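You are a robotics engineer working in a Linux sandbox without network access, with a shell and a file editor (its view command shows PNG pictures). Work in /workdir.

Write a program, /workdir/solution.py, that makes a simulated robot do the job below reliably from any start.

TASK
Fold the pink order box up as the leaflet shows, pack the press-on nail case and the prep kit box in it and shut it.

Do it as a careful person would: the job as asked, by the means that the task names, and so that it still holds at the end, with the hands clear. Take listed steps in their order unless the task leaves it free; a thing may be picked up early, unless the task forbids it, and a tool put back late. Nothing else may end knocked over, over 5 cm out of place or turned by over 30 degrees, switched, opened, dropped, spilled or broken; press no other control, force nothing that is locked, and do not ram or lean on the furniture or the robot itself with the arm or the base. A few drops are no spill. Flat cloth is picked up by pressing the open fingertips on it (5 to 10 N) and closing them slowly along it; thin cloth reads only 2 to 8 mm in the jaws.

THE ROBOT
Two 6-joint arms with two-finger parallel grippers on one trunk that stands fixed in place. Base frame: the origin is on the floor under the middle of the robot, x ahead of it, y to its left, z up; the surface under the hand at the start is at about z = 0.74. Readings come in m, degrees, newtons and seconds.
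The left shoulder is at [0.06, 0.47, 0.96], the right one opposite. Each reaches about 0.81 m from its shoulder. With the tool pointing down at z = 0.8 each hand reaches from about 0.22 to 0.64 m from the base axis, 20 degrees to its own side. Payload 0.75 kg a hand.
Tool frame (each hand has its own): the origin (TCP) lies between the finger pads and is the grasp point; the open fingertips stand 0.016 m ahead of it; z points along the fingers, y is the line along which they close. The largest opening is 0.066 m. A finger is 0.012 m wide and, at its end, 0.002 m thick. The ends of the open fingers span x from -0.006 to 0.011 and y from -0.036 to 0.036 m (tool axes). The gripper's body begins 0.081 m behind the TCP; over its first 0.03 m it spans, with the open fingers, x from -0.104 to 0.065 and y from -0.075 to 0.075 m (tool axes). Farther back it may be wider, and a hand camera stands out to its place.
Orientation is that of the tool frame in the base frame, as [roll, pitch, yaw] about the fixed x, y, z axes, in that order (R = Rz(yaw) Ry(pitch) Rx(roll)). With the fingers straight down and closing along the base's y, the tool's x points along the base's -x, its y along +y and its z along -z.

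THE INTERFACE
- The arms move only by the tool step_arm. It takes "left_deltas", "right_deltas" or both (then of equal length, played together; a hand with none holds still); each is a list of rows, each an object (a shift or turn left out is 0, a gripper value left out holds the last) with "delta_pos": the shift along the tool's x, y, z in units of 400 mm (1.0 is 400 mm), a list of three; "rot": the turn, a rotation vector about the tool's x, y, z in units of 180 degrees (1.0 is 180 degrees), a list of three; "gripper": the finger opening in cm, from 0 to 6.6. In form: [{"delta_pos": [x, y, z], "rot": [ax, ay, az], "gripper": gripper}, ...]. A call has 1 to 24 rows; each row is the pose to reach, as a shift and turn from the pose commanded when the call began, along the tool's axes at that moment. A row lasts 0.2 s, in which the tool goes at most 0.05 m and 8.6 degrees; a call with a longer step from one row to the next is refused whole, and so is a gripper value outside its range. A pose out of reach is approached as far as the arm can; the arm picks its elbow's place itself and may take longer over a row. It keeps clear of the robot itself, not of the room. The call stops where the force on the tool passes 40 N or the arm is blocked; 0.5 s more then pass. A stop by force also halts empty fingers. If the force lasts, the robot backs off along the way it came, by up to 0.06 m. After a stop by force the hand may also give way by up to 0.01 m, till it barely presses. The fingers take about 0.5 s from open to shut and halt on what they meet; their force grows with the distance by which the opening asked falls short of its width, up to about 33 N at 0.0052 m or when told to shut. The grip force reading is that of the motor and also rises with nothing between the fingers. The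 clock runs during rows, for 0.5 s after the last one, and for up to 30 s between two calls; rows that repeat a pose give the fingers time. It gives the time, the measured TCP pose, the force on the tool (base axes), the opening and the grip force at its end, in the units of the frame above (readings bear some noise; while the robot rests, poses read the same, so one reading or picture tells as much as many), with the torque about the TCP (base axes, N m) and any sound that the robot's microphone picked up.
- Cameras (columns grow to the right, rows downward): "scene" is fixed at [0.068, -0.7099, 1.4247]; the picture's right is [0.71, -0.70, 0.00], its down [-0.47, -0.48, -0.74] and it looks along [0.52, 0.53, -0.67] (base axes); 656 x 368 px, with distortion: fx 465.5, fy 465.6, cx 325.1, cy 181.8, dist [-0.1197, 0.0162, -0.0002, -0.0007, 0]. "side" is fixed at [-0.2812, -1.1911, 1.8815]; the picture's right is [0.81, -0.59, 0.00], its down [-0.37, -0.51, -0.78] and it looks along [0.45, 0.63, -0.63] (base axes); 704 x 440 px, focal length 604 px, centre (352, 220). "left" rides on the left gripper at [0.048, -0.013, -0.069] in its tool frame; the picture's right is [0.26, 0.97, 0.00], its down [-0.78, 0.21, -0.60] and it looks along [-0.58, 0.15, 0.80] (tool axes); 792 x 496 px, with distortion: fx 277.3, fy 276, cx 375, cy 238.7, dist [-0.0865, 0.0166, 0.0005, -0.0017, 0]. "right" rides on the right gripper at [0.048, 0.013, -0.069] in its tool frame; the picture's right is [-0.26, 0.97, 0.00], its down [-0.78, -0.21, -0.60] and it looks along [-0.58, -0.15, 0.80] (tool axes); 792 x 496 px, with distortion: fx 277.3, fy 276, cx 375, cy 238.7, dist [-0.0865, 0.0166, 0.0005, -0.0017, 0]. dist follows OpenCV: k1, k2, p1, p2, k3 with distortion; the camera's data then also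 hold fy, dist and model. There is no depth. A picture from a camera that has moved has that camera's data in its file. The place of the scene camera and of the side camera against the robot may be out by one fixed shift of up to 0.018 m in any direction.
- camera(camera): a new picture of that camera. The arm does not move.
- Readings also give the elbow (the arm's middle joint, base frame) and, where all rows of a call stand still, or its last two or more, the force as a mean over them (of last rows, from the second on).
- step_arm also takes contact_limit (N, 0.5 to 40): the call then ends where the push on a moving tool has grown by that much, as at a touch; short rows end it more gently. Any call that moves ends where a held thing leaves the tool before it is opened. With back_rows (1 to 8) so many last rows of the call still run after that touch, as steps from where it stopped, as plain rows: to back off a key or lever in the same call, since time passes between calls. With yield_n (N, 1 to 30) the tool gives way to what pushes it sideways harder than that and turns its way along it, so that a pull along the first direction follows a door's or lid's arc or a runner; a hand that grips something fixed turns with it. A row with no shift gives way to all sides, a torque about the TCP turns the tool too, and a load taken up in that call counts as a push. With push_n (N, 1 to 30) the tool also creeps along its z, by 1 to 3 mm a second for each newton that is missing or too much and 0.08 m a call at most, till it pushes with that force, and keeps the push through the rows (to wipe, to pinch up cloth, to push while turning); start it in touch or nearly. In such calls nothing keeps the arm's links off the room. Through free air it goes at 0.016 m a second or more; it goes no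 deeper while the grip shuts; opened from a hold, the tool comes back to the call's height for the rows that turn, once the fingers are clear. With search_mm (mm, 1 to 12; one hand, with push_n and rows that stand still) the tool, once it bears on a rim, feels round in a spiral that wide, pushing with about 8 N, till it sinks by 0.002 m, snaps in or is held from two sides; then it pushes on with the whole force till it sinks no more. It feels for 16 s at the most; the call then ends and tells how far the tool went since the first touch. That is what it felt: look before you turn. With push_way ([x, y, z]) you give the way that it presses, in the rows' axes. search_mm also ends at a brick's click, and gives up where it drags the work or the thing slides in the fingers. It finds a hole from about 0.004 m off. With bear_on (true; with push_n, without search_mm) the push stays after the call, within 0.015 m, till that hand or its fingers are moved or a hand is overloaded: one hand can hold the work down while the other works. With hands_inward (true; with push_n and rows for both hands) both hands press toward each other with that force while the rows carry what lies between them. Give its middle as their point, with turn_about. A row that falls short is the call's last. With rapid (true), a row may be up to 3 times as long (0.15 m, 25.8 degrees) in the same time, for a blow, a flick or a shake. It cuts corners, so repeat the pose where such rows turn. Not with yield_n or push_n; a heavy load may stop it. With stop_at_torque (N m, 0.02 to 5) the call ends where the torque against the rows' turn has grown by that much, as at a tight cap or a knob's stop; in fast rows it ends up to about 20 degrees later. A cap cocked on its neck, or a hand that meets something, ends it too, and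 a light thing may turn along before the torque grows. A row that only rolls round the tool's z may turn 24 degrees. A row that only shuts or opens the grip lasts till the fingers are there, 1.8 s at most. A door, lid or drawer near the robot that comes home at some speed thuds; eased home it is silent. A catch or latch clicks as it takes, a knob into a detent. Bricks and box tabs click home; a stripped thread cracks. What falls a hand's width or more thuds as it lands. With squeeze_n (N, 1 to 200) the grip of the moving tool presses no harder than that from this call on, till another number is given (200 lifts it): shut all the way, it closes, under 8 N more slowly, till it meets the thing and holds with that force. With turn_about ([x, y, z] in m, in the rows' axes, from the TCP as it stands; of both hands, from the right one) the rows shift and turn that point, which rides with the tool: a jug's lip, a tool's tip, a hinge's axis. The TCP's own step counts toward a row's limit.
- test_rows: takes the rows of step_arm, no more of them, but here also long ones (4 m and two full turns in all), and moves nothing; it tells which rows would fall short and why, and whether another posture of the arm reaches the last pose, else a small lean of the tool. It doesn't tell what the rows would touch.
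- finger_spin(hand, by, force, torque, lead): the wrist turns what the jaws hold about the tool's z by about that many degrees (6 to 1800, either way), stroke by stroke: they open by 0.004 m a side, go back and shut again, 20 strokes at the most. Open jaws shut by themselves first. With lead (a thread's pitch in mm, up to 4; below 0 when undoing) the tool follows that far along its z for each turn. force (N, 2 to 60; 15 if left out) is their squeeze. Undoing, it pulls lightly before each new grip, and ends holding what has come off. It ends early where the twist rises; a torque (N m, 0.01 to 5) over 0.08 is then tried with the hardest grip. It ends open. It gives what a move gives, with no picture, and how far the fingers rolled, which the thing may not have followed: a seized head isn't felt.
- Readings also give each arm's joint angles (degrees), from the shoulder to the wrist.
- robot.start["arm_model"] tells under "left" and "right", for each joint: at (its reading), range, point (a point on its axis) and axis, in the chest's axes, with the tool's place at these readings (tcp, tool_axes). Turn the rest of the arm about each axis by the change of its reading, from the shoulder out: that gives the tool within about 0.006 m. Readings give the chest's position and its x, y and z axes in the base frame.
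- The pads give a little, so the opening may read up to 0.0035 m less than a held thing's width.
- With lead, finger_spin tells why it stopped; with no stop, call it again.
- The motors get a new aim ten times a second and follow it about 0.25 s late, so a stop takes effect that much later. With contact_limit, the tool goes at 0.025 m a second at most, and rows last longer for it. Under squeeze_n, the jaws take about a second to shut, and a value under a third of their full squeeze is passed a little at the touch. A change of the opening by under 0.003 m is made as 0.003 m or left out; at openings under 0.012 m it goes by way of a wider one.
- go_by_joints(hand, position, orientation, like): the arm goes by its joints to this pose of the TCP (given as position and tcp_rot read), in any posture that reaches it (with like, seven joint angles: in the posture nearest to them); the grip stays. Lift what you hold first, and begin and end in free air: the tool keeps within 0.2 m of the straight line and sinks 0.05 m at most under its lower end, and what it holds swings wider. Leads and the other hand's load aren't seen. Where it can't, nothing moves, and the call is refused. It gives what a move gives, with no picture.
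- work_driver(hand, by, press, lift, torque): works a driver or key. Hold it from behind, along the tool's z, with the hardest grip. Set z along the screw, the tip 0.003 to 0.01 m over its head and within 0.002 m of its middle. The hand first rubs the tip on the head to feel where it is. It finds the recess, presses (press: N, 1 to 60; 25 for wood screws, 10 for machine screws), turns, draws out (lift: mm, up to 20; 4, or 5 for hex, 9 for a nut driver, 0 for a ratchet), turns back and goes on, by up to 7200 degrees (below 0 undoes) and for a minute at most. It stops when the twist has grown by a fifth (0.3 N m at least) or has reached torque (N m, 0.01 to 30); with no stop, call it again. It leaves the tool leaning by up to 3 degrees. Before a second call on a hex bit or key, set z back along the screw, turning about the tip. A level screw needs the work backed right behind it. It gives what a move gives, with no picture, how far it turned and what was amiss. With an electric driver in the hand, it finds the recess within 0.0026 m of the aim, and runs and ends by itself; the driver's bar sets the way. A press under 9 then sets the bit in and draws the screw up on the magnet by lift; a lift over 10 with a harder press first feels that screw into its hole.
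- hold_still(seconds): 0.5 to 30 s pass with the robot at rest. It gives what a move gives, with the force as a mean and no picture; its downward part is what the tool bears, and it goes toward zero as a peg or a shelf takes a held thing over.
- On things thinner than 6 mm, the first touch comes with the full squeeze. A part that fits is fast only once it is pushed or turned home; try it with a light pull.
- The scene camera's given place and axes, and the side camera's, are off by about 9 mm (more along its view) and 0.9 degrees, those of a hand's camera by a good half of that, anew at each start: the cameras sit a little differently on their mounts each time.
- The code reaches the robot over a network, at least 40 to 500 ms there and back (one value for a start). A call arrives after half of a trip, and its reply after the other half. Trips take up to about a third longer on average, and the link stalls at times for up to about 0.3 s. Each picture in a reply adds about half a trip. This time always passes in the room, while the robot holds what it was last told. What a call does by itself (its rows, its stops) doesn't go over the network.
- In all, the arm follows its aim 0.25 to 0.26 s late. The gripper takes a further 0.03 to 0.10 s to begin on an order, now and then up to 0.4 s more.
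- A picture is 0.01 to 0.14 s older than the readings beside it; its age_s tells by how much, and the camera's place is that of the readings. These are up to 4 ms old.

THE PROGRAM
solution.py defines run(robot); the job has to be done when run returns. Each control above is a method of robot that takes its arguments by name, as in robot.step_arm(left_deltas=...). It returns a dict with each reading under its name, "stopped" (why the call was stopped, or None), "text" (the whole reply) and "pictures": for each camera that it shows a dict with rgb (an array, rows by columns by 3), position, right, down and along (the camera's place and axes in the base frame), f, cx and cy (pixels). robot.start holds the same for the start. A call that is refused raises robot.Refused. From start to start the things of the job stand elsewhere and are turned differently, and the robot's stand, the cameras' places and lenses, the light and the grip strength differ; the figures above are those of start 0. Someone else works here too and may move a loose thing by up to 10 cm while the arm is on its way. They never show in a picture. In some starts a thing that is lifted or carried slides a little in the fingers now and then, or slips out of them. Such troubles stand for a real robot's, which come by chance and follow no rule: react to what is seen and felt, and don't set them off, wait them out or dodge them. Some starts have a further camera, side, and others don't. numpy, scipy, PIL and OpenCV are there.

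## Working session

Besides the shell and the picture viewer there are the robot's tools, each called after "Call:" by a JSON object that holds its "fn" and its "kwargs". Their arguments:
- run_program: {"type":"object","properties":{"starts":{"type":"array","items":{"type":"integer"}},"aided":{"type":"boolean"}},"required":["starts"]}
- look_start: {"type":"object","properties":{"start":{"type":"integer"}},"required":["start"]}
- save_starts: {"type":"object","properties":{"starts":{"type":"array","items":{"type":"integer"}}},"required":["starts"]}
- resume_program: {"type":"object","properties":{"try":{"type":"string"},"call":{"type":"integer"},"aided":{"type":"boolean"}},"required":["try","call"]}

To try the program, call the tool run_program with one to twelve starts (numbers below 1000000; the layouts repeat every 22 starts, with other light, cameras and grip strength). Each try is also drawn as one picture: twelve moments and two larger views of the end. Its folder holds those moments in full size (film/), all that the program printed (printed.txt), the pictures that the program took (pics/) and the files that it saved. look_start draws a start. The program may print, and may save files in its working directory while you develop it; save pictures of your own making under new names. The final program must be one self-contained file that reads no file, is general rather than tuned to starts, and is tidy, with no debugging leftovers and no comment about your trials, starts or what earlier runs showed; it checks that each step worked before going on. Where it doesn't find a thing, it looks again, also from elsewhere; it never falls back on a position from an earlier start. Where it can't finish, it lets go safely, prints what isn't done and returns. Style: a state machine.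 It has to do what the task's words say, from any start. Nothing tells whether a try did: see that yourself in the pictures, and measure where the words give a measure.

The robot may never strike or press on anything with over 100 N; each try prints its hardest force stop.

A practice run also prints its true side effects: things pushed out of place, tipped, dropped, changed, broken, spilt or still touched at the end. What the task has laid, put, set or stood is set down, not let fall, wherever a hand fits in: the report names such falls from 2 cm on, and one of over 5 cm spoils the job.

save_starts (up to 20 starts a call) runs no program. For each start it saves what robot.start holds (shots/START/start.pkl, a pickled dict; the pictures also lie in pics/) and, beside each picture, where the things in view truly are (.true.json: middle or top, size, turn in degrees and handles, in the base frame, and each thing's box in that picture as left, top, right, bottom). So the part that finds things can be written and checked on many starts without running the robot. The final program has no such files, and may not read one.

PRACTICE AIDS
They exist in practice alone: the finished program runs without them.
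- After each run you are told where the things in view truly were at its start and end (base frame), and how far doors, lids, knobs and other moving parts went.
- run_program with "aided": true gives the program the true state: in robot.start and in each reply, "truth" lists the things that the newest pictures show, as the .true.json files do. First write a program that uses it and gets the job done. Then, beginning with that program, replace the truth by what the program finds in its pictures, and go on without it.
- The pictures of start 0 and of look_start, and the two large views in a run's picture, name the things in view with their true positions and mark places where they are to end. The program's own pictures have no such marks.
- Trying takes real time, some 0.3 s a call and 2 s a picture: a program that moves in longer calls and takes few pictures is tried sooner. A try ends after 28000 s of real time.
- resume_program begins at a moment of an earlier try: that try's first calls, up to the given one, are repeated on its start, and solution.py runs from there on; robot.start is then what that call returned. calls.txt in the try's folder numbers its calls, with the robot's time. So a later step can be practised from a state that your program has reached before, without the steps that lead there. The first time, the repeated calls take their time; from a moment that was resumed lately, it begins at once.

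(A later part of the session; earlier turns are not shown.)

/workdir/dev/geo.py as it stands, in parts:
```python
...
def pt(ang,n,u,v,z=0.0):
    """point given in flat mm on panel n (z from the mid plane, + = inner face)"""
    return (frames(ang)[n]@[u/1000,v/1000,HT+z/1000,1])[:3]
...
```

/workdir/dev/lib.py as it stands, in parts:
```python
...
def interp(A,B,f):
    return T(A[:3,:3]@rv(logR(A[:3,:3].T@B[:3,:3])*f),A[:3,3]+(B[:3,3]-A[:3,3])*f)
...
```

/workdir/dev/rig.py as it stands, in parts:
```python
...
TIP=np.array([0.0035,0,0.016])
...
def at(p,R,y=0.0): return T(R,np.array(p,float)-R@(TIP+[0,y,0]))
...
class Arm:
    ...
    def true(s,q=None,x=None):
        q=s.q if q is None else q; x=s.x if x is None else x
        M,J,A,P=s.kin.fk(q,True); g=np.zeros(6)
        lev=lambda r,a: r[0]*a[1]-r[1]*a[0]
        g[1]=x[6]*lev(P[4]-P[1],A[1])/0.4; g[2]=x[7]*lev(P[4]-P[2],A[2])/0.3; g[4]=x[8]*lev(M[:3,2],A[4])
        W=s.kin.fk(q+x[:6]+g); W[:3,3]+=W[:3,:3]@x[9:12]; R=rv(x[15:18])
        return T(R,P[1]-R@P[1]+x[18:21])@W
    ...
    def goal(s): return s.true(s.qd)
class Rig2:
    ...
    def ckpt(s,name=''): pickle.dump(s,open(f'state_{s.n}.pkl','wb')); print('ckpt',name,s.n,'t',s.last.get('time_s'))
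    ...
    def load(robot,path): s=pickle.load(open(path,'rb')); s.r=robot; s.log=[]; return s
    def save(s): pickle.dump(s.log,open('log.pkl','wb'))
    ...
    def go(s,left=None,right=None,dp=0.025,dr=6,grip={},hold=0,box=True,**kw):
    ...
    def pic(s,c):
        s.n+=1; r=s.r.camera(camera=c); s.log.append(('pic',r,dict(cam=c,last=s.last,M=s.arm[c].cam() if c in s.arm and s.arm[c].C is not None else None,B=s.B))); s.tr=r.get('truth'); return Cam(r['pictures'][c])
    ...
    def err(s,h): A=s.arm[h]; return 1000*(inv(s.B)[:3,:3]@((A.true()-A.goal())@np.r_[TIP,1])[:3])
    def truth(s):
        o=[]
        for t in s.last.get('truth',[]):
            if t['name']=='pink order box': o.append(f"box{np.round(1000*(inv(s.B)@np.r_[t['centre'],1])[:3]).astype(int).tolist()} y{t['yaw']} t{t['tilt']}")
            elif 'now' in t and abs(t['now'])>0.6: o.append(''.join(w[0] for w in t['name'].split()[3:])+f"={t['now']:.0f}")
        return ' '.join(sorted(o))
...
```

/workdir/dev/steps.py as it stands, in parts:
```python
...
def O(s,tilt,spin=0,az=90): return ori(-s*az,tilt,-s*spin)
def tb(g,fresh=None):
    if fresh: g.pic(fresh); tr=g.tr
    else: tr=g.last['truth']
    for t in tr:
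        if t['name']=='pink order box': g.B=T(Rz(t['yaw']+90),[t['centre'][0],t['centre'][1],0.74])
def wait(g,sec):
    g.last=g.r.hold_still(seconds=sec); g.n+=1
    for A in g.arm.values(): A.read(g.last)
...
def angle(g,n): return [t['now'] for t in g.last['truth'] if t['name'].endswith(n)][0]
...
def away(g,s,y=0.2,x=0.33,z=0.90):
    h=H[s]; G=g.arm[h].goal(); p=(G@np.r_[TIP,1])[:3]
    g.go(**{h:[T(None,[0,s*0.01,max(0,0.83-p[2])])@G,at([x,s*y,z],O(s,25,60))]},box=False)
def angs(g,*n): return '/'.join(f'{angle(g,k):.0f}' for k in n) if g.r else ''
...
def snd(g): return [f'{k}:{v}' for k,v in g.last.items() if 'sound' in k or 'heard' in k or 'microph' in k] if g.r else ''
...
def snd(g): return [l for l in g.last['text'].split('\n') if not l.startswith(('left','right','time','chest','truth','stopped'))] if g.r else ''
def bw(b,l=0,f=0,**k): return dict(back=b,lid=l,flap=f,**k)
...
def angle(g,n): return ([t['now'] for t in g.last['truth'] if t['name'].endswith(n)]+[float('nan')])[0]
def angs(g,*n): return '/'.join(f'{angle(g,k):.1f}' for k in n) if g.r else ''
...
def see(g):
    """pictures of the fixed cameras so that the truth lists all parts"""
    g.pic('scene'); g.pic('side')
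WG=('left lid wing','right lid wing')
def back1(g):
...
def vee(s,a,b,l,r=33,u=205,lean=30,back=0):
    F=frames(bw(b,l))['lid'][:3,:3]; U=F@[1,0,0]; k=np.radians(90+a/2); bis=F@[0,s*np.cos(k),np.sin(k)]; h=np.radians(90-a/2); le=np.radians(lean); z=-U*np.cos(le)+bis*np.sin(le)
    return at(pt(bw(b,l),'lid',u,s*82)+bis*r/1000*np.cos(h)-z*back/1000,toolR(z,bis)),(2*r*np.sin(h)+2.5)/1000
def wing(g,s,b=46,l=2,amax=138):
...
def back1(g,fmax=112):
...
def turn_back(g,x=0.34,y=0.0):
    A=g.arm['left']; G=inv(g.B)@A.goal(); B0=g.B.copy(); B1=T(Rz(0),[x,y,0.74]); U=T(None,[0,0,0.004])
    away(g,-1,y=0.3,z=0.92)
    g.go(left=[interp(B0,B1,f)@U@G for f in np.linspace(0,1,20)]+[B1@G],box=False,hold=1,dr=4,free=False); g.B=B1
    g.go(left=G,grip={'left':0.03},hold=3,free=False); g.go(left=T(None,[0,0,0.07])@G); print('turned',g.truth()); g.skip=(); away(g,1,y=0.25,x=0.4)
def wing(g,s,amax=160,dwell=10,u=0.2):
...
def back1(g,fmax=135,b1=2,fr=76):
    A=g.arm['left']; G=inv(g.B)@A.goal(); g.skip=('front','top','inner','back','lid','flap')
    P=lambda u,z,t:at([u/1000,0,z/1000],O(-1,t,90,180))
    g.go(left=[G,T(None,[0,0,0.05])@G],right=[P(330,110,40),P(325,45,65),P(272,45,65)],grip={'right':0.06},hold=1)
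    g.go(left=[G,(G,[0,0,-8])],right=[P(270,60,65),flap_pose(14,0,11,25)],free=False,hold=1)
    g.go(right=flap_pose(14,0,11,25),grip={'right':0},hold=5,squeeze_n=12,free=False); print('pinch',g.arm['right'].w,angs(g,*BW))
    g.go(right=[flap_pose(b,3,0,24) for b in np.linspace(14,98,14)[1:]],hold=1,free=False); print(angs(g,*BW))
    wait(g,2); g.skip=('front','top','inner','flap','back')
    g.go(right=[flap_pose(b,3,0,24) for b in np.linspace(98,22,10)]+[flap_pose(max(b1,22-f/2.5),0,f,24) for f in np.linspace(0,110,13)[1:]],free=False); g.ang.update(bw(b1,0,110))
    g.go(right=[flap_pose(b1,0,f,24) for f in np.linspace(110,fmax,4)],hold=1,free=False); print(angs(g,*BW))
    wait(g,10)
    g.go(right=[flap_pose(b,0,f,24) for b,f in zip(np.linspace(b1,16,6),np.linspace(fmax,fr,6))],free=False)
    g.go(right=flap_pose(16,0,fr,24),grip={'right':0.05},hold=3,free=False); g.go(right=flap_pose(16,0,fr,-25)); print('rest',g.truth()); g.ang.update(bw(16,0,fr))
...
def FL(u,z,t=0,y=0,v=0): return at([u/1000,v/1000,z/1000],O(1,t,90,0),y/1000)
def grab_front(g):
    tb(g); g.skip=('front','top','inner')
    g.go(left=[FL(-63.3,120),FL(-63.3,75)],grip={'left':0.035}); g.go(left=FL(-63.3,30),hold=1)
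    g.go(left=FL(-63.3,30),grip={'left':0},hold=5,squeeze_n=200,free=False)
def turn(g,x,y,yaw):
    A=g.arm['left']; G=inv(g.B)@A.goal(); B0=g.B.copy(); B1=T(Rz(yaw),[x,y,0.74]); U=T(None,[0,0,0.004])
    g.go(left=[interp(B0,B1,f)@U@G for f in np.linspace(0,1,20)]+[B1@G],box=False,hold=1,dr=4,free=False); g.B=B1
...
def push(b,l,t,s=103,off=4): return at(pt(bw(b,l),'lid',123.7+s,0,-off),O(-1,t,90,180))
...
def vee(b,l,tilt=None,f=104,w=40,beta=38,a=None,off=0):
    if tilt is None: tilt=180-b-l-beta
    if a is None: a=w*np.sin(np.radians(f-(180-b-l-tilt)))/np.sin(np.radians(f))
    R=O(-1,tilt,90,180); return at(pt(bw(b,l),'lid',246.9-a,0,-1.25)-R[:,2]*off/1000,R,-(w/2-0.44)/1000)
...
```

Call:
{"fn": "resume_program", "kwargs": {"try": "runs/041_start16", "call": 190, "aided": true}}

```text
start 16: the program ran to its end; ended at 850 s after 83 calls; force stops 2, the hardest at 64 N; side effects: order box lid is still touched; order box flap is still touched; picture: runs/045_start16/film.png
truly, at the start (base frame, m): pink order box middle [0.321, -0.055, 0.741], turned -88.0 degrees; press-on nail case middle [0.287, 0.24, 0.754], turned -87.0 degrees; pink order box inside top [0.323, -0.055, 0.743], turned -88.0 degrees; prep kit box middle [0.361, 0.24, 0.754], turned -95.0 degrees; pink order box back wall middle [0.416, -0.052, 0.741], turned to -0.0 degrees (shut 90.0, open 0.0); pink order box right side middle [0.325, -0.17, 0.741], turned to -0.0 degrees (shut 90.0, open 0.0); pink order box right back ear middle [0.417, -0.167, 0.741], turned to 0.0 degrees (shut 90.0, open 0.0); pink order box front wall middle [0.226, -0.058, 0.741], turned to -0.0 degrees (shut 90.0, open 0.0); pink order box right front ear middle [0.232, -0.173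, 0.741], turned to -0.0 degrees (shut 90.0, open 0.0); pink order box left side middle [0.317, 0.06, 0.741], turned to -0.0 degrees (shut 90.0, open 0.0); pink order box wall top middle [0.194, -0.059, 0.741], turned to -0.0 degrees (shut 90.0, open 0.0); pink order box left back ear middle [0.41, 0.063, 0.741], turned to 0.0 degrees (shut 90.0, open 0.0); pink order box lid middle [0.506, -0.049, 0.741], turned to -0.0 degrees (shut 90.0, open 0.0); pink order box inner wall middle [0.162, -0.06, 0.741], turned to -0.0 degrees (shut 90.0, open 0.0); pink order box left front ear middle [0.225, 0.057, 0.741], turned to -0.0 degrees (shut 90.0, open 0.0); pink order box right lid wing middle [0.512, -0.152, 0.741], turned to 0.0 degrees (shut 90.0, open 0.0)
truly, at the end (base frame, m): pink order box middle [0.324, 0.05, 0.758], turned -180.0 degrees; press-on nail case middle [0.287, 0.24, 0.754], turned -87.0 degrees; pink order box inside top [0.324, 0.049, 0.76], turned -180.0 degrees; prep kit box middle [0.361, 0.24, 0.754], turned -95.0 degrees; pink order box lid middle [0.325, -0.071, 0.878], turned to 11.7 degrees (shut 90.0, open 0.0); pink order box lid flap middle [0.325, -0.073, 0.943], turned to 91.9 degrees (shut 90.0, open 0.0); pink order box wall top middle [0.324, 0.126, 0.798], turned to 80.2 degrees (shut 90.0, open 0.0); pink order box inner wall middle [0.324, 0.115, 0.772], turned to 99.0 degrees (shut 90.0, open 0.0); pink order box front wall middle [0.324, 0.122, 0.769], turned to 89.6 degrees (shut 90.0, open 0.0); pink order box left lid wing middle [0.428, -0.072, 0.881], turned to 0.1 degrees (shut 90.0, open 0.0); pink order box left front ear middle [0.382, 0.119, 0.77], turned to 89.6 degrees (shut 90.0, open 0.0); pink order box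 right lid wing middle [0.222, -0.073, 0.881], turned to 0.1 degrees (shut 90.0, open 0.0); pink order box back wall middle [0.325, -0.031, 0.798], turned to 41.1 degrees (shut 90.0, open 0.0); pink order box left side middle [0.411, 0.057, 0.786], turned to 89.5 degrees (shut 90.0, open 0.0); pink order box right side middle [0.238, 0.057, 0.786], turned to 89.5 degrees (shut 90.0, open 0.0); pink order box left back ear middle [0.382, -0.006, 0.802], turned to 85.9 degrees (shut 90.0, open 0.0)
truly, parts that move: pink order box back wall turns from 90 (shut) to 0 (open) degrees: -0 at the start, -1.1 to 90.4 on the way, 41.1 at the end; pink order box right side turns from 90 (shut) to 0 (open) degrees: -0 at the start, -0 to 89.9 on the way, 89.5 at the end; pink order box right back ear turns from 90 (shut) to 0 (open) degrees: 0 at the start, 0 to 90 on the way, 86.6 at the end; pink order box front wall turns from 90 (shut) to 0 (open) degrees: -0 at the start, -0 to 90 on the way, 89.6 at the end; pink order box right front ear turns from 90 (shut) to 0 (open) degrees: -0 at the start, -0 to -0 on the way, -0 at the end; pink order box left side turns from 90 (shut) to 0 (open) degrees: -0 at the start, -0 to 90 on the way, 89.5 at the end; pink order box wall top turns from 90 (shut) to 0 (open) degrees: -0 at the start, -0 to 80.6 on the way, 80.2 at the end; pink order box left back ear turns from 90 (shut) to 0 (open) degrees: 0 at the start, 0 to 90 on the way, 85.9 at the end
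pinch 0.0023 8/8/7
90/14/-2
2/0/134
rest box[-1, 0, 2] y-180.0 t0 bw=15 fw=90 iw=100 lbe=86 lf=76 ls=90 rbe=87 rs=90 wt=80
2/-0/129
0/-1/169 [ 1.   1.3 -1.1] [-5.5 -5.7  5.5]
rest box[-1, 0, 2] y-180.0 t0 bw=4 fw=90 iw=100 l=-1 lbe=86 lf=102 ls=90 rbe=87 rs=90 wt=80
turned box[0, 2, 1] y-90.0 t0 bw=5 fw=90 iw=99 l=-1 lbe=86 ls=90 rbe=87 rs=90 wt=80
ckpt turned 216 t 678.1
over box[-1, -1, 7] y-91.0 t5 bw=5 fw=90 iw=99 lbe=86 lf=102 ls=90 rbe=87 rs=90 wt=80 [-11.9   7.    3.8]
rest box[-2, -1, 1] y-91.0 t0 bw=5 fw=90 iw=99 lbe=86 lf=102 ls=90 rbe=87 rs=90 wt=80
over box[-1, 1, 8] y-90.0 t5 bw=5 fw=90 iw=99 lbe=86 lf=102 ls=90 rbe=87 rs=90 wt=80 [-11.3  -7.6   3.9]
rest box[-2, 1, 1] y-90.0 t0 bw=5 fw=90 iw=99 lbe=85 lf=102 ls=90 rbe=87 rs=90 wt=80
ckpt wings 237 t 759.3
STOP stopped in row 12 (right hand): the force on the tool passed its limit at 64 N (the readings are from after the stop); the commanded pose is now the measured one
STOP stopped in row 2 (right hand): the force on the tool passed its limit at 52 N (the readings are from after the stop); the commanded pose is now the measured one
up 90/7/102
rest box[-3, 0, 2] y180.0 t0 bw=43 fw=90 iw=100 lbe=86 lf=102 ls=90 rbe=87 rs=90 wt=81
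ckpt raised 249 t 794.8
[1.8 0.7 0.3] 43/1/104/0/0 box[-2, 0, 2] y180.0 t0 
[ 2.6  0.3 -1. ] 90/6/112/0/0 box[-2, 0, 2] y180.0 t0 
[ 3.1  0.3 -1.1] 90/10/114/0/0 box[-2, 0, 2] y180.0 t0 
let go 90/10/114 box[-3, 0, 1] y180.0 t0
ckpt vee 255 t 808.8
[ 3.7 -0.2 -1.6] 90/13/132/0/0 box[-24, 0, 1] y180.0 t0 
[ 4.  -0.6 -3.8] 71/2/119/0/0 box[-90, -1, 3] y-180.0 t2 
[ 4.4 -0.4 -3.5] 62/3/103/0/0 box[-143, -1, 1] y-180.0 t0 
[3.4 0.7 1.2] 59/12/104/0/0 box[-153, 0, 1] y180.0 t0 
[2.  1.3 1.7] 52/32/121/0/0 box[-153, 0, 1] y180.0 t0 
ckpt tucked 262 t 817.6
[ 4. -0. -6.] 39/39/113/0/0 box[-153, 0, 1] y180.0 t0 
[  4.8  -0.7 -10.3] 41/19/118/0/0 box[-174, -2, 2] y-180.0 t0 
[  5.2  -2.  -10.6] 38/17/114/0/0 box[-176, -2, 4] y-180.0 t2 
[ 11.2  -3.9 -14.3] 38/17/117/0/0 box[-179, -4, 7] y180.0 t5 
41/12/92/0/0
41/12/92/0/0
41/12/92/0/0
```

```bash
cd /workdir; cat >> dev/steps.py <<'E'
def need(g,n,lo,hi=999):
    if g.r and not lo<=angle(g,n)<=hi: print('FAILED',n,g.truth()); raise SystemExit
def flap_over(g,fr=76,fmax=168,dwell=20,t=-12):
    b0=angle(g,'back wall') if g.r else 11; G=inv(g.B)@g.arm['left'].goal()
    g.skip=('front','top','inner','flap','back','lid'); fl=90-t+26
    def P(b,f,off=0): return at(pt(bw(b,0,f),'flap',246.9+35,0,-3.5-off-12.6*np.tan(np.radians(np.clip(fl-b-f,0,50)))),O(-1,t,90,180))
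    g.go(left=(G,[0,0,-8]),right=[T(None,[0.03,0,0.08])@P(b0,fr),P(b0,fr,8)],grip={'right':0})
    g.go(right=[P(b,f) for b,f in((b0,fr),(b0*.6,fr+8),(b0*.25,fr+16),(0,fr+25),(0,115),(0,130))]+[P(0,f) for f in np.linspace(135,fmax,5)],dp=0.01,hold=1,free=False); print(angs(g,*BW),g.err('right'),g.arm['right'].F)
    wait(g,dwell)
    g.go(right=[P(0,f) for f in np.linspace(fmax,110,6)]+[P(10,100),P(10,90,10),T(None,[0.03,0,0.03])@P(10,90,10)],free=False); print('rest',g.truth()); g.ang.update(flap=100,back=5)
def raise2(g):
    G=inv(g.B)@g.arm['left'].goal(); g.skip=('front','top','inner','back','lid','flap')
    g.go(left=T(None,[0,0,0.045])@G,right=[push(20,0,50,180),push(10,0,60,170)],grip={'right':0}); g.go(right=push(10,0,60,105))
    g.go(left=[G,(G,[0,0,-8])],right=[push(k,0,60,103) for k in np.linspace(10,96,12)],hold=1,free=False); print('up',angs(g,*BW))
    wait(g,5)
    g.go(right=[push(k,0,60) for k in np.linspace(96,38,8)],free=False); print('rest',g.truth()); g.ang['back']=45
def close(g,w=28,f=112):
    b,l=(angle(g,BW[0]),angle(g,BW[1])) if g.r else (45,0); g.skip=('front','top','inner','lid','flap')
    def V(b,l,**k): return vee(b,l,min(70,180-b-l-np.interp(b+l,[60,100],[55,32])),w=w,f=f,**k)
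    g.go(right=[V(b,l,off=50),V(b,l,off=12)],grip={'right':w/1000})
    def run(P,**k): g.go(right=P,hold=1,free=False,**k); print(g.err('right'),angs(g,*BW,*WG),g.truth().split(' bw')[0],snd(g))
    run([V(b,l)],dp=0.006); run([V(k,(k-b)/(90-b)*8) for k in np.linspace(b,90,8)]+[V(90,13)]); g.ang.update(bw(90,13,110))
    G=inv(g.B)@g.arm['left'].goal(); g.go(left=G,grip={'left':0.04},hold=3,free=False); g.skip=('lid','flap')
    g.go(left=[FL(-61,32,18),FL(-62,42,30),FL(-68,62,36),FL(-80,80,38),FL(-100,70,40)]); g.go(left=[FL(-80,35,42),FL(-69.5,35,42)],grip={'left':0},hold=1,dp=0.012); print('stop',angs(g,*BW),g.truth().split(' bw')[0]); g.ckpt('vee'); g.skip=('lid','flap','front')
    for ls in((18,26,32),(38,44),(50,56),(62,66),(70,74)): run([V(89,l) for l in ls],dp=0.008); g.ang['lid']=ls[-1]
    see(g); g.ckpt('tucked')
    for l,t,a in((80,-5,28),(85,8,28),(89,18,28)): run([vee(89,l,t,a=a,w=w)],dp=0.005)
    E=vee(90,90,18,a=28,w=w); run([(E,[0,0,-10])],dp=0.005)
    wait(g,3); g.go(right=[E,T(None,[0,0,0.1])@E],dp=0.015,free=False)
    for k in range(3): print(angs(g,*BW,*WG)); wait(g,5)
E
cat > solution.py <<'E'
import sys; sys.path.insert(0,'/workdir/dev')
from steps import *
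def run(robot):
    g=Rig2.load(robot,'/workdir/runs/044_start16/state_232.pkl')
    try:
        grab_front(g); turn(g,0.33,-0.10,-90); flap_over(g); need(g,'flap',90); raise2(g); need(g,'back wall',35); see(g); g.ckpt('raised')
        close(g); see(g)
    finally: g.save()
E
python3 dev/dry.py;
```

```text
run6/raise2396 rrail:table=4
run6/raise2397 rrail:table=3
run7/close407 lf+:front=1 lf-:front=0
run7/close408/run404 lrail:rf+=-10 lrail:rrail=-14 lrail:rcam=-0 lhouse:rrail=4
run7/close410/run404 lrail:rf+=-10 lrail:rrail=-14 lrail:rcam=2
run7/close411/run404 lrail:rrail=2
run7/close412 lrail:rrail=2
```

Call:
{"fn": "resume_program", "kwargs": {"try": "runs/044_start16", "call": 232, "aided": true}}

```text
start 16: the program ran to its end; ended at 816 s after 27 calls; force stops 0; side effects: order box lid is still touched; order box flap is still touched; picture: runs/046_start16/film.png
truly, at the start (base frame, m): pink order box middle [0.321, -0.055, 0.741], turned -88.0 degrees; press-on nail case middle [0.287, 0.24, 0.754], turned -87.0 degrees; pink order box inside top [0.323, -0.055, 0.743], turned -88.0 degrees; prep kit box middle [0.361, 0.24, 0.754], turned -95.0 degrees; pink order box back wall middle [0.416, -0.052, 0.741], turned to -0.0 degrees (shut 90.0, open 0.0); pink order box right side middle [0.325, -0.17, 0.741], turned to -0.0 degrees (shut 90.0, open 0.0); pink order box right back ear middle [0.417, -0.167, 0.741], turned to 0.0 degrees (shut 90.0, open 0.0); pink order box front wall middle [0.226, -0.058, 0.741], turned to -0.0 degrees (shut 90.0, open 0.0); pink order box right front ear middle [0.232, -0.173, 0.741], turned to -0.0 degrees (shut 90.0, open 0.0); pink order box left side middle [0.317, 0.06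, 0.741], turned to -0.0 degrees (shut 90.0, open 0.0); pink order box wall top middle [0.194, -0.059, 0.741], turned to -0.0 degrees (shut 90.0, open 0.0); pink order box left back ear middle [0.41, 0.063, 0.741], turned to 0.0 degrees (shut 90.0, open 0.0); pink order box lid middle [0.506, -0.049, 0.741], turned to -0.0 degrees (shut 90.0, open 0.0); pink order box inner wall middle [0.162, -0.06, 0.741], turned to -0.0 degrees (shut 90.0, open 0.0); pink order box left front ear middle [0.225, 0.057, 0.741], turned to -0.0 degrees (shut 90.0, open 0.0); pink order box right lid wing middle [0.512, -0.152, 0.741], turned to 0.0 degrees (shut 90.0, open 0.0)
truly, at the end (base frame, m): pink order box middle [0.33, -0.106, 0.741], turned 179.0 degrees; press-on nail case middle [0.287, 0.24, 0.754], turned -87.0 degrees; pink order box inside top [0.33, -0.108, 0.743], turned 179.0 degrees; prep kit box middle [0.361, 0.24, 0.754], turned -95.0 degrees; pink order box front wall middle [0.332, -0.04, 0.77], turned to 89.6 degrees (shut 90.0, open 0.0); pink order box lid flap middle [0.331, -0.06, 0.822], turned to 114.6 degrees (shut 90.0, open 0.0); pink order box inner wall middle [0.331, -0.047, 0.772], turned to 99.0 degrees (shut 90.0, open 0.0); pink order box wall top middle [0.332, -0.043, 0.799], turned to 80.2 degrees (shut 90.0, open 0.0); pink order box lid middle [0.33, -0.116, 0.822], turned to 66.8 degrees (shut 90.0, open 0.0); pink order box left lid wing middle [0.409, -0.107, 0.804], turned to 97.9 degrees (shut 90.0, open 0.0); pink order box right lid wing middle [0.251, -0.103, 0.804], turned to 96.6 degrees (shut 90.0, open 0.0); pink order box left side middle [0.417, -0.108, 0.77], turned to 89.5 degrees (shut 90.0, open 0.0); pink order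 box right side middle [0.243, -0.105, 0.77], turned to 89.5 degrees (shut 90.0, open 0.0); pink order box back wall middle [0.329, -0.173, 0.77], turned to 90.4 degrees (shut 90.0, open 0.0); pink order box left back ear middle [0.386, -0.171, 0.77], turned to 90.0 degrees (shut 90.0, open 0.0); pink order box right back ear middle [0.271, -0.168, 0.77], turned to 90.0 degrees (shut 90.0, open 0.0)
truly, parts that move: pink order box back wall turns from 90 (shut) to 0 (open) degrees: -0 at the start, -1.1 to 90.4 on the way, 90.4 at the end; pink order box right side turns from 90 (shut) to 0 (open) degrees: -0 at the start, -0 to 89.9 on the way, 89.5 at the end; pink order box right back ear turns from 90 (shut) to 0 (open) degrees: 0 at the start, 0 to 90 on the way, 90 at the end; pink order box front wall turns from 90 (shut) to 0 (open) degrees: -0 at the start, -0 to 90.4 on the way, 89.6 at the end; pink order box right front ear turns from 90 (shut) to 0 (open) degrees: -0 at the start, -0 to -0 on the way, -0 at the end; pink order box left side turns from 90 (shut) to 0 (open) degrees: -0 at the start, -0 to 90 on the way, 89.5 at the end; pink order box wall top turns from 90 (shut) to 0 (open) degrees: -0 at the start, -0 to 80.6 on the way, 80.2 at the end; pink order box left back ear turns from 90 (shut) to 0 (open) degrees: 0 at the start, 0 to 90 on the way, 90 at the end
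0/-0/168 [-0.2  0.8 -0.2] [-4.6 -5.6  5.1]
rest box[-1, -4, 1] y-180.0 t0 bw=3 fw=90 iw=100 lbe=85 lf=101 llw=98 ls=90 rbe=86 rlw=97 rs=90 wt=81
up 90/7/101
rest box[-3, -4, 1] y-180.0 t0 bw=43 fw=90 iw=100 lbe=86 lf=101 llw=98 ls=90 rbe=87 rlw=97 rs=90 wt=81
ckpt raised 248 t 793.7
[-0.3  1.3  1.8] 44/1/114/98/97 box[-3, -4, 1] y180.0 t0 
[-0.5  2.3  2.4] 90/12/112/98/97 box[-3, -4, 1] y180.0 t0 
stop 90/14/113 box[2, -4, 2] y180.0 t0
ckpt vee 254 t 807.5
[0.8 1.5 1.8] 90/31/113/98/97 box[2, -5, 1] y179.0 t0 
[1.3 1.8 2.3] 90/42/113/98/97 box[2, -5, 1] y179.0 t0 
[0.7 2.2 2. ] 90/55/113/98/97 box[2, -5, 1] y179.0 t0 
[2.3 3.6 3.8] 90/64/114/98/97 box[4, -4, 1] y179.0 t0 
REACH right row 2 (row 2: the arm would meet the other arm; short by 0.003 m and 1.0 degrees)
```

```bash
cd /workdir; cat >> dev/steps.py <<'E'
def close2(g,w=28,f=112):
    def V(b,l,**k): return vee(b,l,min(70,180-b-l-np.interp(b+l,[60,100],[55,32])),w=w,f=f,**k)
    def run(P,**k): g.go(right=P,hold=1,free=False,**k); print(g.err('right'),angs(g,*BW,*WG),g.truth().split(' bw')[0],snd(g))
    for ls in((18,26,32),(38,44),(50,54)): run([V(89,l) for l in ls],dp=0.008); g.ang['lid']=ls[-1]
    g.go(left=[FL(-100,45,42),FL(-190,100,35)]); print('stop gone',angs(g,*BW),g.truth().split(' bw')[0])
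    for ls in((62,66),(70,74)): run([V(89,l) for l in ls],dp=0.008); g.ang['lid']=ls[-1]
    see(g); g.ckpt('tucked')
    for l,t,a in((80,-5,28),(85,8,28),(89,18,28)): run([vee(89,l,t,a=a,w=w)],dp=0.005)
    E=vee(90,90,18,a=28,w=w); run([(E,[0,0,-10])],dp=0.005)
    wait(g,3); print(snd(g)); g.go(right=[E,T(None,[0,0,0.1])@E],dp=0.015,free=False)
    for k in range(3): print(angs(g,*BW,*WG)); wait(g,5)
E
cat > solution.py <<'E'
import sys; sys.path.insert(0,'/workdir/dev')
from steps import *
def run(robot):
    g=Rig2.load(robot,'/workdir/runs/046_start16/state_254.pkl'); g.skip=('lid','flap','front')
    try:
        close2(g); see(g)
    finally: g.save()
E
python3 dev/dry.py;
```

```text
(no output)
```

Call:
{"fn": "resume_program", "kwargs": {"try": "runs/046_start16", "call": 254, "aided": true}}

```text
start 16: the program ran to its end; ended at 851 s after 19 calls; force stops 0; side effects: none; picture: runs/047_start16/film.png
truly, at the start (base frame, m): pink order box middle [0.321, -0.055, 0.741], turned -88.0 degrees; press-on nail case middle [0.287, 0.24, 0.754], turned -87.0 degrees; pink order box inside top [0.323, -0.055, 0.743], turned -88.0 degrees; prep kit box middle [0.361, 0.24, 0.754], turned -95.0 degrees; pink order box back wall middle [0.416, -0.052, 0.741], turned to -0.0 degrees (shut 90.0, open 0.0); pink order box right side middle [0.325, -0.17, 0.741], turned to -0.0 degrees (shut 90.0, open 0.0); pink order box right back ear middle [0.417, -0.167, 0.741], turned to 0.0 degrees (shut 90.0, open 0.0); pink order box front wall middle [0.226, -0.058, 0.741], turned to -0.0 degrees (shut 90.0, open 0.0); pink order box right front ear middle [0.232, -0.173, 0.741], turned to -0.0 degrees (shut 90.0, open 0.0); pink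 order box left side middle [0.317, 0.06, 0.741], turned to -0.0 degrees (shut 90.0, open 0.0); pink order box wall top middle [0.194, -0.059, 0.741], turned to -0.0 degrees (shut 90.0, open 0.0); pink order box left back ear middle [0.41, 0.063, 0.741], turned to 0.0 degrees (shut 90.0, open 0.0); pink order box lid middle [0.506, -0.049, 0.741], turned to -0.0 degrees (shut 90.0, open 0.0); pink order box inner wall middle [0.162, -0.06, 0.741], turned to -0.0 degrees (shut 90.0, open 0.0); pink order box left front ear middle [0.225, 0.057, 0.741], turned to -0.0 degrees (shut 90.0, open 0.0); pink order box right lid wing middle [0.512, -0.152, 0.741], turned to 0.0 degrees (shut 90.0, open 0.0)
truly, at the end (base frame, m): pink order box middle [0.324, -0.102, 0.742], turned 180.0 degrees; press-on nail case middle [0.287, 0.24, 0.754], turned -87.0 degrees; pink order box inside top [0.324, -0.103, 0.743], turned 180.0 degrees; prep kit box middle [0.361, 0.24, 0.754], turned -95.0 degrees; pink order box lid flap middle [0.324, -0.153, 0.894], turned to 100.6 degrees (shut 90.0, open 0.0); pink order box wall top middle [0.324, -0.038, 0.799], turned to 80.2 degrees (shut 90.0, open 0.0); pink order box inner wall middle [0.324, -0.042, 0.772], turned to 99.0 degrees (shut 90.0, open 0.0); pink order box lid middle [0.324, -0.19, 0.845], turned to 54.2 degrees (shut 90.0, open 0.0); pink order box left lid wing middle [0.403, -0.169, 0.843], turned to 97.9 degrees (shut 90.0, open 0.0); pink order box front wall middle [0.324, -0.035, 0.77], turned to 89.6 degrees (shut 90.0, open 0.0); pink order box left front ear middle [0.381, -0.038, 0.77], turned to 89.6 degrees (shut 90.0, open 0.0); pink order box right lid wing middle [0.244, -0.169, 0.843], turned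 to 96.6 degrees (shut 90.0, open 0.0); pink order box right front ear middle [0.267, -0.038, 0.77], turned to 89.6 degrees (shut 90.0, open 0.0); pink order box left side middle [0.41, -0.102, 0.77], turned to 89.6 degrees (shut 90.0, open 0.0); pink order box right side middle [0.237, -0.101, 0.77], turned to 89.6 degrees (shut 90.0, open 0.0); order board middle [0.325, 0.24, 0.743], turned -90.0 degrees
truly, parts that move: pink order box back wall turns from 90 (shut) to 0 (open) degrees: -0 at the start, -0 to 90.4 on the way, 90.4 at the end; pink order box right side turns from 90 (shut) to 0 (open) degrees: -0 at the start, -0 to 89.6 on the way, 89.6 at the end; pink order box right back ear turns from 90 (shut) to 0 (open) degrees: 0 at the start, 0 to 86.6 on the way, 86.5 at the end; pink order box front wall turns from 90 (shut) to 0 (open) degrees: -0 at the start, -0 to 90.4 on the way, 89.6 at the end; pink order box right front ear turns from 90 (shut) to 0 (open) degrees: -0 at the start, -0 to 90 on the way, 89.6 at the end; pink order box left side turns from 90 (shut) to 0 (open) degrees: -0 at the start, -0 to 89.6 on the way, 89.6 at the end; pink order box wall top turns from 90 (shut) to 0 (open) degrees: -0 at the start, -0 to 80.6 on the way, 80.2 at the end; pink order box left back ear turns from 90 (shut) to 0 (open) degrees: 0 at the start, 0 to 90 on the way, 90 at the end
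[0.7 1.2 1.8] 90/31/113/98/97 box[2, -5, 1] y180.0 t0 
[1.4 1.6 2.5] 90/42/113/98/97 box[2, -5, 1] y180.0 t0 
[0.9 1.8 2.2] 90/52/113/98/97 box[2, -5, 1] y180.0 t0 
stop gone 90/53/113 box[2, -5, 1] y180.0 t0
[1.3 0.9 1.1] 90/65/113/98/97 box[4, -6, 1] y180.0 t0 
[0.9 2.  0.3] 90/74/111/98/97 box[4, -6, 1] y180.0 t0 
ckpt tucked 262 t 818.5
[ 2.7  0.8 -6. ] 90/83/103/98/97 box[5, -6, 1] y180.0 t0 
[ 3.6  0.8 -3.8] 90/87/101/98/97 box[5, -6, 1] y180.0 t0 
[ 3.   1.  -4.1] 90/91/101/98/97 box[5, -6, 1] y180.0 t0 
[ 5.6  0.9 -4.3] 90/93/101/98/97 box[6, -6, 1] y180.0 t0 

nan/54/101/98/97
nan/54/101/98/97
nan/54/101/98/97
```

```bash
cd /workdir; cat >> dev/steps.py <<'E'
def item(g,name):
    t=[t for t in g.last['truth'] if t['name']==name][0] if g.r else dict(centre=[.287,.24,.754],yaw=-87,size=[.112,.052,.015])
    return np.array(t['centre']),t['yaw'],t['size']
def pack(g,name,u,lean):
    c,yaw,size=item(g,name); w=size[1]; tb(g); g.skip=()
    R=Rz(yaw+90)@O(1,0,0); P=lambda z:at([c[0],c[1],z],R)
    g.go(left=[P(0.85),P(0.78)],box=False,grip={'left':min(0.066,w+0.018)}); g.go(left=P(0.751),box=False,hold=1,dp=0.015)
    g.go(left=P(0.751),box=False,grip={'left':0},hold=6,squeeze_n=6,free=False); print('grip',g.arm['left'].w)
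    Rb=Ry(lean)@O(1,0,0); Q=lambda z,du=0:at([u+du,0,z],Rb); z=0.0025+0.005+w/2*np.sin(np.radians(abs(lean)))+0.001
    g.go(left=[P(0.83),g.B@Q(0.09,lean*0.001)],box=False,free=False); g.go(left=[Q(0.04,lean*0.0004),Q(z)],dp=0.012,hold=1,free=False)
    g.go(left=Q(z),grip={'left':w+0.005},hold=3,free=False); g.go(left=[Q(0.04,lean*0.0005),Q(0.10,lean*0.001)],dp=0.015,free=False); g.pic('left'); see(g)
    if g.r: c,yaw,_=item(g,name); print(name,1000*(inv(g.B)@np.r_[c,1])[:3],yaw,g.truth().split(' bw')[0])
def raise2(g):
    b=angle(g,'back wall') if g.r else 11; G=inv(g.B)@g.arm['left'].goal(); g.skip=('front','top','inner','back','lid','flap')
    g.go(left=(G,[0,0,-8]),right=[push(b+12,0,55,200),push(b-4,0,58,150)],grip={'right':0}); g.go(right=push(b-4,0,58,120))
    g.go(right=[push(k,0,58,s) for k,s in zip(np.linspace(b,96,12),np.interp(np.linspace(b,96,12),[b,45],[112,103]))],hold=1,free=False); print('up',angs(g,*BW))
    wait(g,3)
    g.go(right=[push(k,0,58) for k in np.linspace(96,38,8)],free=False); print('rest',g.truth()); g.ang['back']=45
def close(g,w=28,f=75):
    b,l=(angle(g,BW[0]),angle(g,BW[1])) if g.r else (45,0); g.skip=('front','top','inner','lid','flap'); tb(g)
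    def V(b,l,**k): return vee(b,l,min(78,180-b-l-np.interp(b+l,[60,100],[50,30])),w=w,f=f,**k)
    g.go(right=[V(b,l,off=50),V(b,l,off=12)],grip={'right':w/1000})
    def run(P,**k): g.go(right=P,hold=1,free=False,**k); print(g.err('right'),angs(g,*BW,*WG),g.truth().split(' bw')[0],snd(g))
    run([V(b,l)],dp=0.006); run([V(k,(k-b)/(90-b)*8) for k in np.linspace(b,90,8)]+[V(90,13)]); g.ang.update(bw(90,13,70))
    G=inv(g.B)@g.arm['left'].goal(); g.go(left=G,grip={'left':0.04},hold=3,free=False); g.skip=('lid',)
    g.go(left=[FL(-61,32,18),FL(-62,42,30),FL(-68,62,36),FL(-80,80,42),FL(-100,70,50)]); g.go(left=[FL(-80,42,55),FL(-69,42,55)],grip={'left':0},hold=1,dp=0.012); print('stop',angs(g,*BW),g.truth().split(' bw')[0]); g.skip=('lid','flap','front')
    for ls in((18,26,32),(38,44),(50,55)): run([V(89,l) for l in ls],dp=0.008); g.ang['lid']=ls[-1]
    g.ckpt('vee'); close2(g)
def rear(l,s,w,dt,b=89):
    """front fingertip on the lid at s from its hinge"""
    return at(pt(bw(b,l),'lid',123.7+s,0,-1.25),O(-1,180-b-l+dt,90,180),(w/2-0.44)/1000)
def close2(g,l0=55,fe=106):
    def run(P,L=None,**k): g.go(right=P,left=L,hold=1,free=False,**k); print(g.err('right'),g.err('left'),angs(g,*BW,*WG),g.truth().split(' bw')[0],snd(g))
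    g.skip=('lid','flap','front','back')
    run([rear(l0,131,28,0),rear(l0,95,28,0)],dp=0.012); run([rear(l0,70,62,0),rear(l0,46,62,0),rear(l0,46,62,9),rear(l0,53,62,9)],dp=0.012,grip={'right':0.062})
    Fp=lambda l,f,r,off=0:at(pt(bw(89,l,f),'flap',246.9+r,0,-3-off),O(1,55,90,0))
    g.go(left=[FL(-100,60,55),FL(-110,115,55),Fp(l0,56,34,12)]); g.go(left=Fp(l0,56,34,2),hold=1)
    for l,f in((57,68),(59,80),(61,92),(63,102),(66,fe),(69,fe)): run(rear(l,54,62,9),Fp(l,f,34),dp=0.006); g.ang.update(bw(89,l,f))
    run(rear(76,54,62,9),Fp(76,100,18),dp=0.006); see(g); g.ckpt('tucked')
    g.go(left=[FL(-90,85,55),FL(-190,110,35)]); g.ang.update(bw(89,90,88))
    for l in(82,87,92): run(rear(l,54,62,9),dp=0.004)
    E=rear(90,54,62,9); run([(E,[0,0,-10])],dp=0.005)
    wait(g,3); print(snd(g)); g.go(right=[E,T(None,[0.008,0,0.01])@E,T(None,[0.02,0,0.1])@E],dp=0.015,free=False); see(g)
    for k in range(3): print(angs(g,*BW,*WG)); wait(g,10)
E
cat > solution.py <<'E'
import sys; sys.path.insert(0,'/workdir/dev')
from steps import *
def run(robot):
    g=Rig2.load(robot,'/workdir/runs/041_start16/state_190.pkl')
    g.ang=dict(sideL=90,sideR=90,fearL=90,fearR=90,bearL=84,bearR=84,front=90,top=90,inner=90)
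    try:
        tb(g); back1(g,fmax=100,fr=56); turn_back(g); see(g)
        wing(g,1,amax=155); wing(g,-1,amax=157); need(g,'left lid wing',85); need(g,'right lid wing',85); away(g,-1,y=0.3,z=0.92); see(g); g.ckpt('wings')
        pack(g,'press-on nail case',-0.019,16); pack(g,'prep kit box',0.031,-6); g.ckpt('packed')
        grab_front(g); turn(g,0.33,-0.10,-90); raise2(g); need(g,'back wall',35); see(g); g.ckpt('raised')
        close(g); see(g)
    finally: g.save()
E
sed -i 's/for f in np.linspace(0,110,13)\[1:\]\],free=False); g.ang.update(bw(b1,0,110))/for f in np.linspace(0,min(fmax,110),13)[1:]],free=False); g.ang.update(bw(b1,0,110))/; s/for f in np.linspace(110,fmax,4)\]/for f in np.linspace(min(fmax,110),fmax,4)]/; s/^    wait(g,10)$/    wait(g,1)/' dev/steps.py; python3 dev/dry.py;
```

```text
run7/turn_back291 lf-:fearR=-1 lf+:fearR=-1 lf+:sideR=-1
run10/raise2439 rrail:table=1
run11/close450 rf+:flap=-1 lf+:front=1 lf-:front=0
```

```bash
cd /workdir; sed -i 's/push(b-4,0,58,150)/push(b-3,0,55,150)/; s/push(b-4,0,58,120)/push(b-3,0,55,122)/' dev/steps.py; python3 dev/dry.py
```

```text
run7/turn_back291 lf-:fearR=-1 lf+:fearR=-1 lf+:sideR=-1
run11/close450 rf+:flap=-1 lf+:front=1 lf-:front=0
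```

Call:
{"fn": "resume_program", "kwargs": {"try": "runs/041_start16", "call": 190, "aided": true}}

```text
start 16: the program ran to its end; ended at 889 s after 112 calls; force stops 0; side effects: order box flap is still touched; picture: runs/048_start16/film.png
truly, at the start (base frame, m): pink order box middle [0.321, -0.055, 0.741], turned -88.0 degrees; press-on nail case middle [0.287, 0.24, 0.754], turned -87.0 degrees; pink order box inside top [0.323, -0.055, 0.743], turned -88.0 degrees; prep kit box middle [0.361, 0.24, 0.754], turned -95.0 degrees; pink order box back wall middle [0.416, -0.052, 0.741], turned to -0.0 degrees (shut 90.0, open 0.0); pink order box right side middle [0.325, -0.17, 0.741], turned to -0.0 degrees (shut 90.0, open 0.0); pink order box right back ear middle [0.417, -0.167, 0.741], turned to 0.0 degrees (shut 90.0, open 0.0); pink order box front wall middle [0.226, -0.058, 0.741], turned to -0.0 degrees (shut 90.0, open 0.0); pink order box right front ear middle [0.232, -0.173, 0.741], turned to -0.0 degrees (shut 90.0, open 0.0); pink order box left side middle [0.317, 0.06, 0.741], turned to -0.0 degrees (shut 90.0, open 0.0); pink order box wall top middle [0.194, -0.059, 0.741], turned to -0.0 degrees (shut 90.0, open 0.0); pink order box left back ear middle [0.41, 0.063, 0.741], turned to 0.0 degrees (shut 90.0, open 0.0); pink order box lid middle [0.506, -0.049, 0.741], turned to -0.0 degrees (shut 90.0, open 0.0); pink order box inner wall middle [0.162, -0.06, 0.741], turned to -0.0 degrees (shut 90.0, open 0.0); pink order box left front ear middle [0.225, 0.057, 0.741], turned to -0.0 degrees (shut 90.0, open 0.0); pink order box right lid wing middle [0.512, -0.152, 0.741], turned to 0.0 degrees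 (shut 90.0, open 0.0)
truly, at the end (base frame, m): pink order box middle [0.324, -0.111, 0.741], turned -180.0 degrees; press-on nail case middle [0.328, -0.086, 0.751], turned -179.0 degrees; pink order box inside top [0.324, -0.113, 0.743], turned -180.0 degrees; prep kit box middle [0.326, -0.143, 0.751], turned -179.0 degrees; pink order box lid flap middle [0.324, -0.108, 0.902], turned to 44.6 degrees (shut 90.0, open 0.0); pink order box lid middle [0.324, -0.165, 0.846], turned to 54.8 degrees (shut 90.0, open 0.0); pink order box left lid wing middle [0.406, -0.145, 0.837], turned to 91.5 degrees (shut 90.0, open 0.0); pink order box right lid wing middle [0.244, -0.146, 0.837], turned to 93.8 degrees (shut 90.0, open 0.0); pink order box back wall middle [0.325, -0.188, 0.768], turned to 68.5 degrees (shut 90.0, open 0.0); pink order box left back ear middle [0.382, -0.175, 0.77], turned to 88.2 degrees (shut 90.0, open 0.0); pink order box right back ear middle [0.267, -0.176, 0.77], turned to 88.2 degrees (shut 90.0, open 0.0); pink order box wall top middle [0.324, -0.048, 0.799], turned to 80.2 degrees (shut 90.0, open 0.0); pink order box left side middle [0.411, -0.111, 0.77], turned to 89.5 degrees (shut 90.0, open 0.0); pink order box front wall middle [0.324, -0.044, 0.77], turned to 89.6 degrees (shut 90.0, open 0.0); pink order box right side middle [0.237, -0.112, 0.77], turned to 89.5 degrees (shut 90.0, open 0.0); pink order box inner wall middle [0.324, -0.052, 0.772], turned to 98.9 degrees (shut 90.0, open 0.0)
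truly, parts that move: pink order box back wall turns from 90 (shut) to 0 (open) degrees: -0 at the start, -1.1 to 90.5 on the way, 68.5 at the end; pink order box right side turns from 90 (shut) to 0 (open) degrees: -0 at the start, -0 to 89.9 on the way, 89.5 at the end; pink order box right back ear turns from 90 (shut) to 0 (open) degrees: 0 at the start, 0 to 90.1 on the way, 88.2 at the end; pink order box front wall turns from 90 (shut) to 0 (open) degrees: -0 at the start, -0 to 90.3 on the way, 89.6 at the end; pink order box right front ear turns from 90 (shut) to 0 (open) degrees: -0 at the start, -0 to -0 on the way, -0 at the end; pink order box left side turns from 90 (shut) to 0 (open) degrees: -0 at the start, -0 to 90 on the way, 89.5 at the end; pink order box wall top turns from 90 (shut) to 0 (open) degrees: -0 at the start, -0 to 80.7 on the way, 80.2 at the end; pink order box left back ear turns from 90 (shut) to 0 (open) degrees: 0 at the start, 0 to 90.1 on the way, 88.2 at the end
pinch 0.0023 8/8/7
90/14/-2
2/0/98
rest box[-1, 0, 2] y-180.0 t0 bw=16 fw=90 iw=100 lbe=86 lf=55 ls=90 rbe=87 rs=90 wt=80
turned box[0, 1, 1] y-90.0 t0 bw=15 fw=90 iw=99 lbe=86 ls=90 rbe=87 rs=90 wt=80
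over box[2, -5, 16] y-89.0 t13 bw=12 fw=90 iw=99 lbe=85 lf=54 llw=153 ls=90 rbe=87 rlw=1 rs=90 wt=80 [-11.9   9.8   5.1]
rest box[-1, -5, 1] y-89.0 t0 bw=12 fw=90 iw=99 lbe=85 lf=54 llw=92 ls=90 rbe=87 rlw=1 rs=90 wt=80
over box[0, 4, 15] y-90.0 t12 bw=12 fw=90 iw=99 lbe=85 lf=54 llw=92 ls=90 rbe=86 rlw=157 rs=90 wt=80 [-10.   -9.7   5.9]
rest box[-2, 4, 1] y-90.0 t0 bw=12 fw=90 iw=99 lbe=85 lf=54 llw=92 ls=90 rbe=86 rlw=94 rs=90 wt=80
ckpt wings 232 t 717.9
grip 0.0513
press-on nail case [-22.   2.  11.] -90.0 box[0, -1, 1] y-90.0 t0
grip 0.0414
prep kit box [32.  1. 11.] -90.0 box[0, 0, 1] y-90.0 t0
ckpt packed 253 t 761.3
up 90/7/54
rest box[-2, -2, 1] y-180.0 t0 bw=42 fw=90 iw=100 lbe=86 lf=54 llw=92 ls=90 rbe=87 rlw=94 rs=90 wt=81
ckpt raised 266 t 799.2
[-0.5  1.3  1.4] 43/1/72/92/94 box[0, 0, 1] y-180.0 t0 
[-0.7  2.8  2.9] 90/14/65/92/94 box[0, 0, 1] y-180.0 t0 
stop 90/14/65 box[1, 0, 1] y-180.0 t0
[-0.   2.1  3.9] 90/30/66/92/94 box[1, 0, 1] y180.0 t0 
[-0.7  1.5  3.3] 90/43/66/92/94 box[2, -1, 1] y180.0 t0 
[-1.2  1.5  2.9] 90/54/66/92/94 box[2, -1, 1] y180.0 t0 
ckpt vee 275 t 819.3
[-0.3 -0.4 -1.3] [ 0.2  0.6 -0. ] 90/57/55/92/94 box[4, -2, 1] y-179.0 t0 
[-4.7  4.9 17.1] [ 0.1  0.3 -0.4] 90/70/62/92/94 box[3, 0, 1] y-179.0 t0 
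[-4.9  5.6 15.1] [1.3 0.2 0.1] 90/81/55/92/94 box[3, 0, 1] y-179.0 t0 
[-5.2  5.8 14.9] [0.7 0.8 0.5] 90/82/54/92/94 box[3, 0, 1] y-179.0 t0 
[-5.7  5.5 14.9] [ 1.  -0.4  0.6] 90/82/54/92/94 box[3, 0, 1] y-179.0 t0 
[-5.2  5.9 15.1] [ 1.  -0.   1.3] 90/82/54/92/94 box[3, 0, 1] y-179.0 t0 
[-5.7  6.  15. ] [ 1.1 -0.2  0.9] 89/83/53/92/94 box[3, 0, 1] y-179.0 t0 
[-4.6  6.4 14.6] [ 2.8 -1.1  3.5] 87/87/42/92/94 box[3, 0, 1] y-179.0 t0 
[-5.9  6.3 14.4] [-0.5 -1.3  1.3] 87/87/41/92/94 box[3, 0, 1] y-179.0 t0 
ckpt tucked 288 t 839.1
[-7.2  6.6 14. ] [ 0.7 -0.   3.2] 87/87/41/92/94 box[3, 0, 1] y-179.0 t0 
[-6.4  6.6 13.5] [ 0.7 -0.   3.2] 87/87/41/92/94 box[3, 0, 3] y-179.0 t1 
[-5.8  6.7 12.7] [ 0.7 -0.   3.2] 87/87/41/92/94 box[4, 0, 5] y-179.0 t3 
[-7.7  6.7 12.8] [ 0.7 -0.   3.2] 87/87/41/92/94 box[4, 0, 1] y-179.0 t0 

70/55/44/92/94
69/55/45/92/94
69/55/45/92/94
```

```bash
cd /workdir; cat > /tmp/t.py <<'E'
import sys; sys.path.insert(0,'/workdir/dev')
from steps import *
g=Rig2.load(None,'/workdir/runs/048_start16/state_275.pkl')
L=pickle.load(open('/workdir/runs/048_start16/log.pkl','rb'))
A=g.arm['right']
for k,r,d in L:
    if k=='move' and 817<r['time_s']<832:
        qd,sg,q,cmd=d['right']; w=r['right_gripper_width']; M=inv(g.B)@A.true(q); G=inv(g.B)@A.true(qd)
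        tip=lambda M,y:1000*(M@np.r_[TIP+[0,y,0],1])[:3]
        print(r['time_s'],w,'front',tip(M,w/2),'rear',tip(M,-w/2),'goal',tip(G,w/2),tip(G,-w/2),'dq',np.degrees(q-qd),r['right_contact_force'],[t['now'] for t in r['truth'] if t['name'].endswith('box lid')])
E
python3 /tmp/t.py
```

```text
817.5 0.0283 front [-28.6   1.5 145.6] rear [ -1.6   1.5 137.2] goal [-27.9   0.  142.3] [ -0.9   0.  134. ] dq [ 0.1 -0.4 -0.  -0.4 -0.3  0.3] [-3.3, -5.5, 1.1] [42.7]
819.3 0.0283 front [-43.5   1.5 125.4] rear [-15.3   1.5 122.4] goal [-42.2   0.  122.5] [-14.1   0.  119.6] dq [ 0.1 -0.2 -0.2 -0.4 -0.1  0.3] [-4.8, -6.9, 0.7] [53.9]
822.4 0.0278 front [ -9.   -0.4 114. ] rear [13.5 -0.4 97.7] goal [ -8.7  -0.  115.3] [13.8 -0.  99. ] dq [ 0.3 -0.1  0.4  0.2 -0.9 -0. ] [4.7, 5.5, -1.1] [57.4]
825.3 0.0603 front [ 21.7   4.3 107.8] rear [63.3  5.4 64. ] goal [25.8  0.  90.1] [68.5 -0.  47.5] dq [ 0.1 -2.2 -0.2  0.1  0.2  0.4] [-5.7, -7.8, 13.3] [69.9]
827.6 0.06 front [ 21.8   4.4 107.7] rear [63.1  5.5 64.2] goal [25.9  0.  90. ] [68.4 -0.  47.6] dq [ 0.1 -2.2 -0.2  0.1  0.2  0.4] [-4.9, -2.8, 9.5] [70.0]
828.8 0.0603 front [ 21.7   4.4 107.8] rear [63.2  5.5 64.1] goal [25.8  0.  90.1] [68.5 -0.  47.5] dq [ 0.1 -2.2 -0.2  0.1  0.2  0.4] [-4.1, -3.0, 10.0] [70.0]
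830.5 0.0598 front [ 19.8   5.3 104.7] rear [62.4  6.  62.7] goal [24.1 -0.  89. ] [67.8 -0.  48.2] dq [-0.  -1.7 -0.3  0.7  0.4 -0.1] [-4.1, -4.6, 11.8] [81.2]
831.9 0.0598 front [ 18.5   5.6 103. ] rear [62.4  6.  62.5] goal [23.1 -0.  87.5] [68.2 -0.  48.3] dq [ 0.  -1.7 -0.3  1.1  0.1 -0.3] [-2.7, -3.2, 9.9] [82.2]
```

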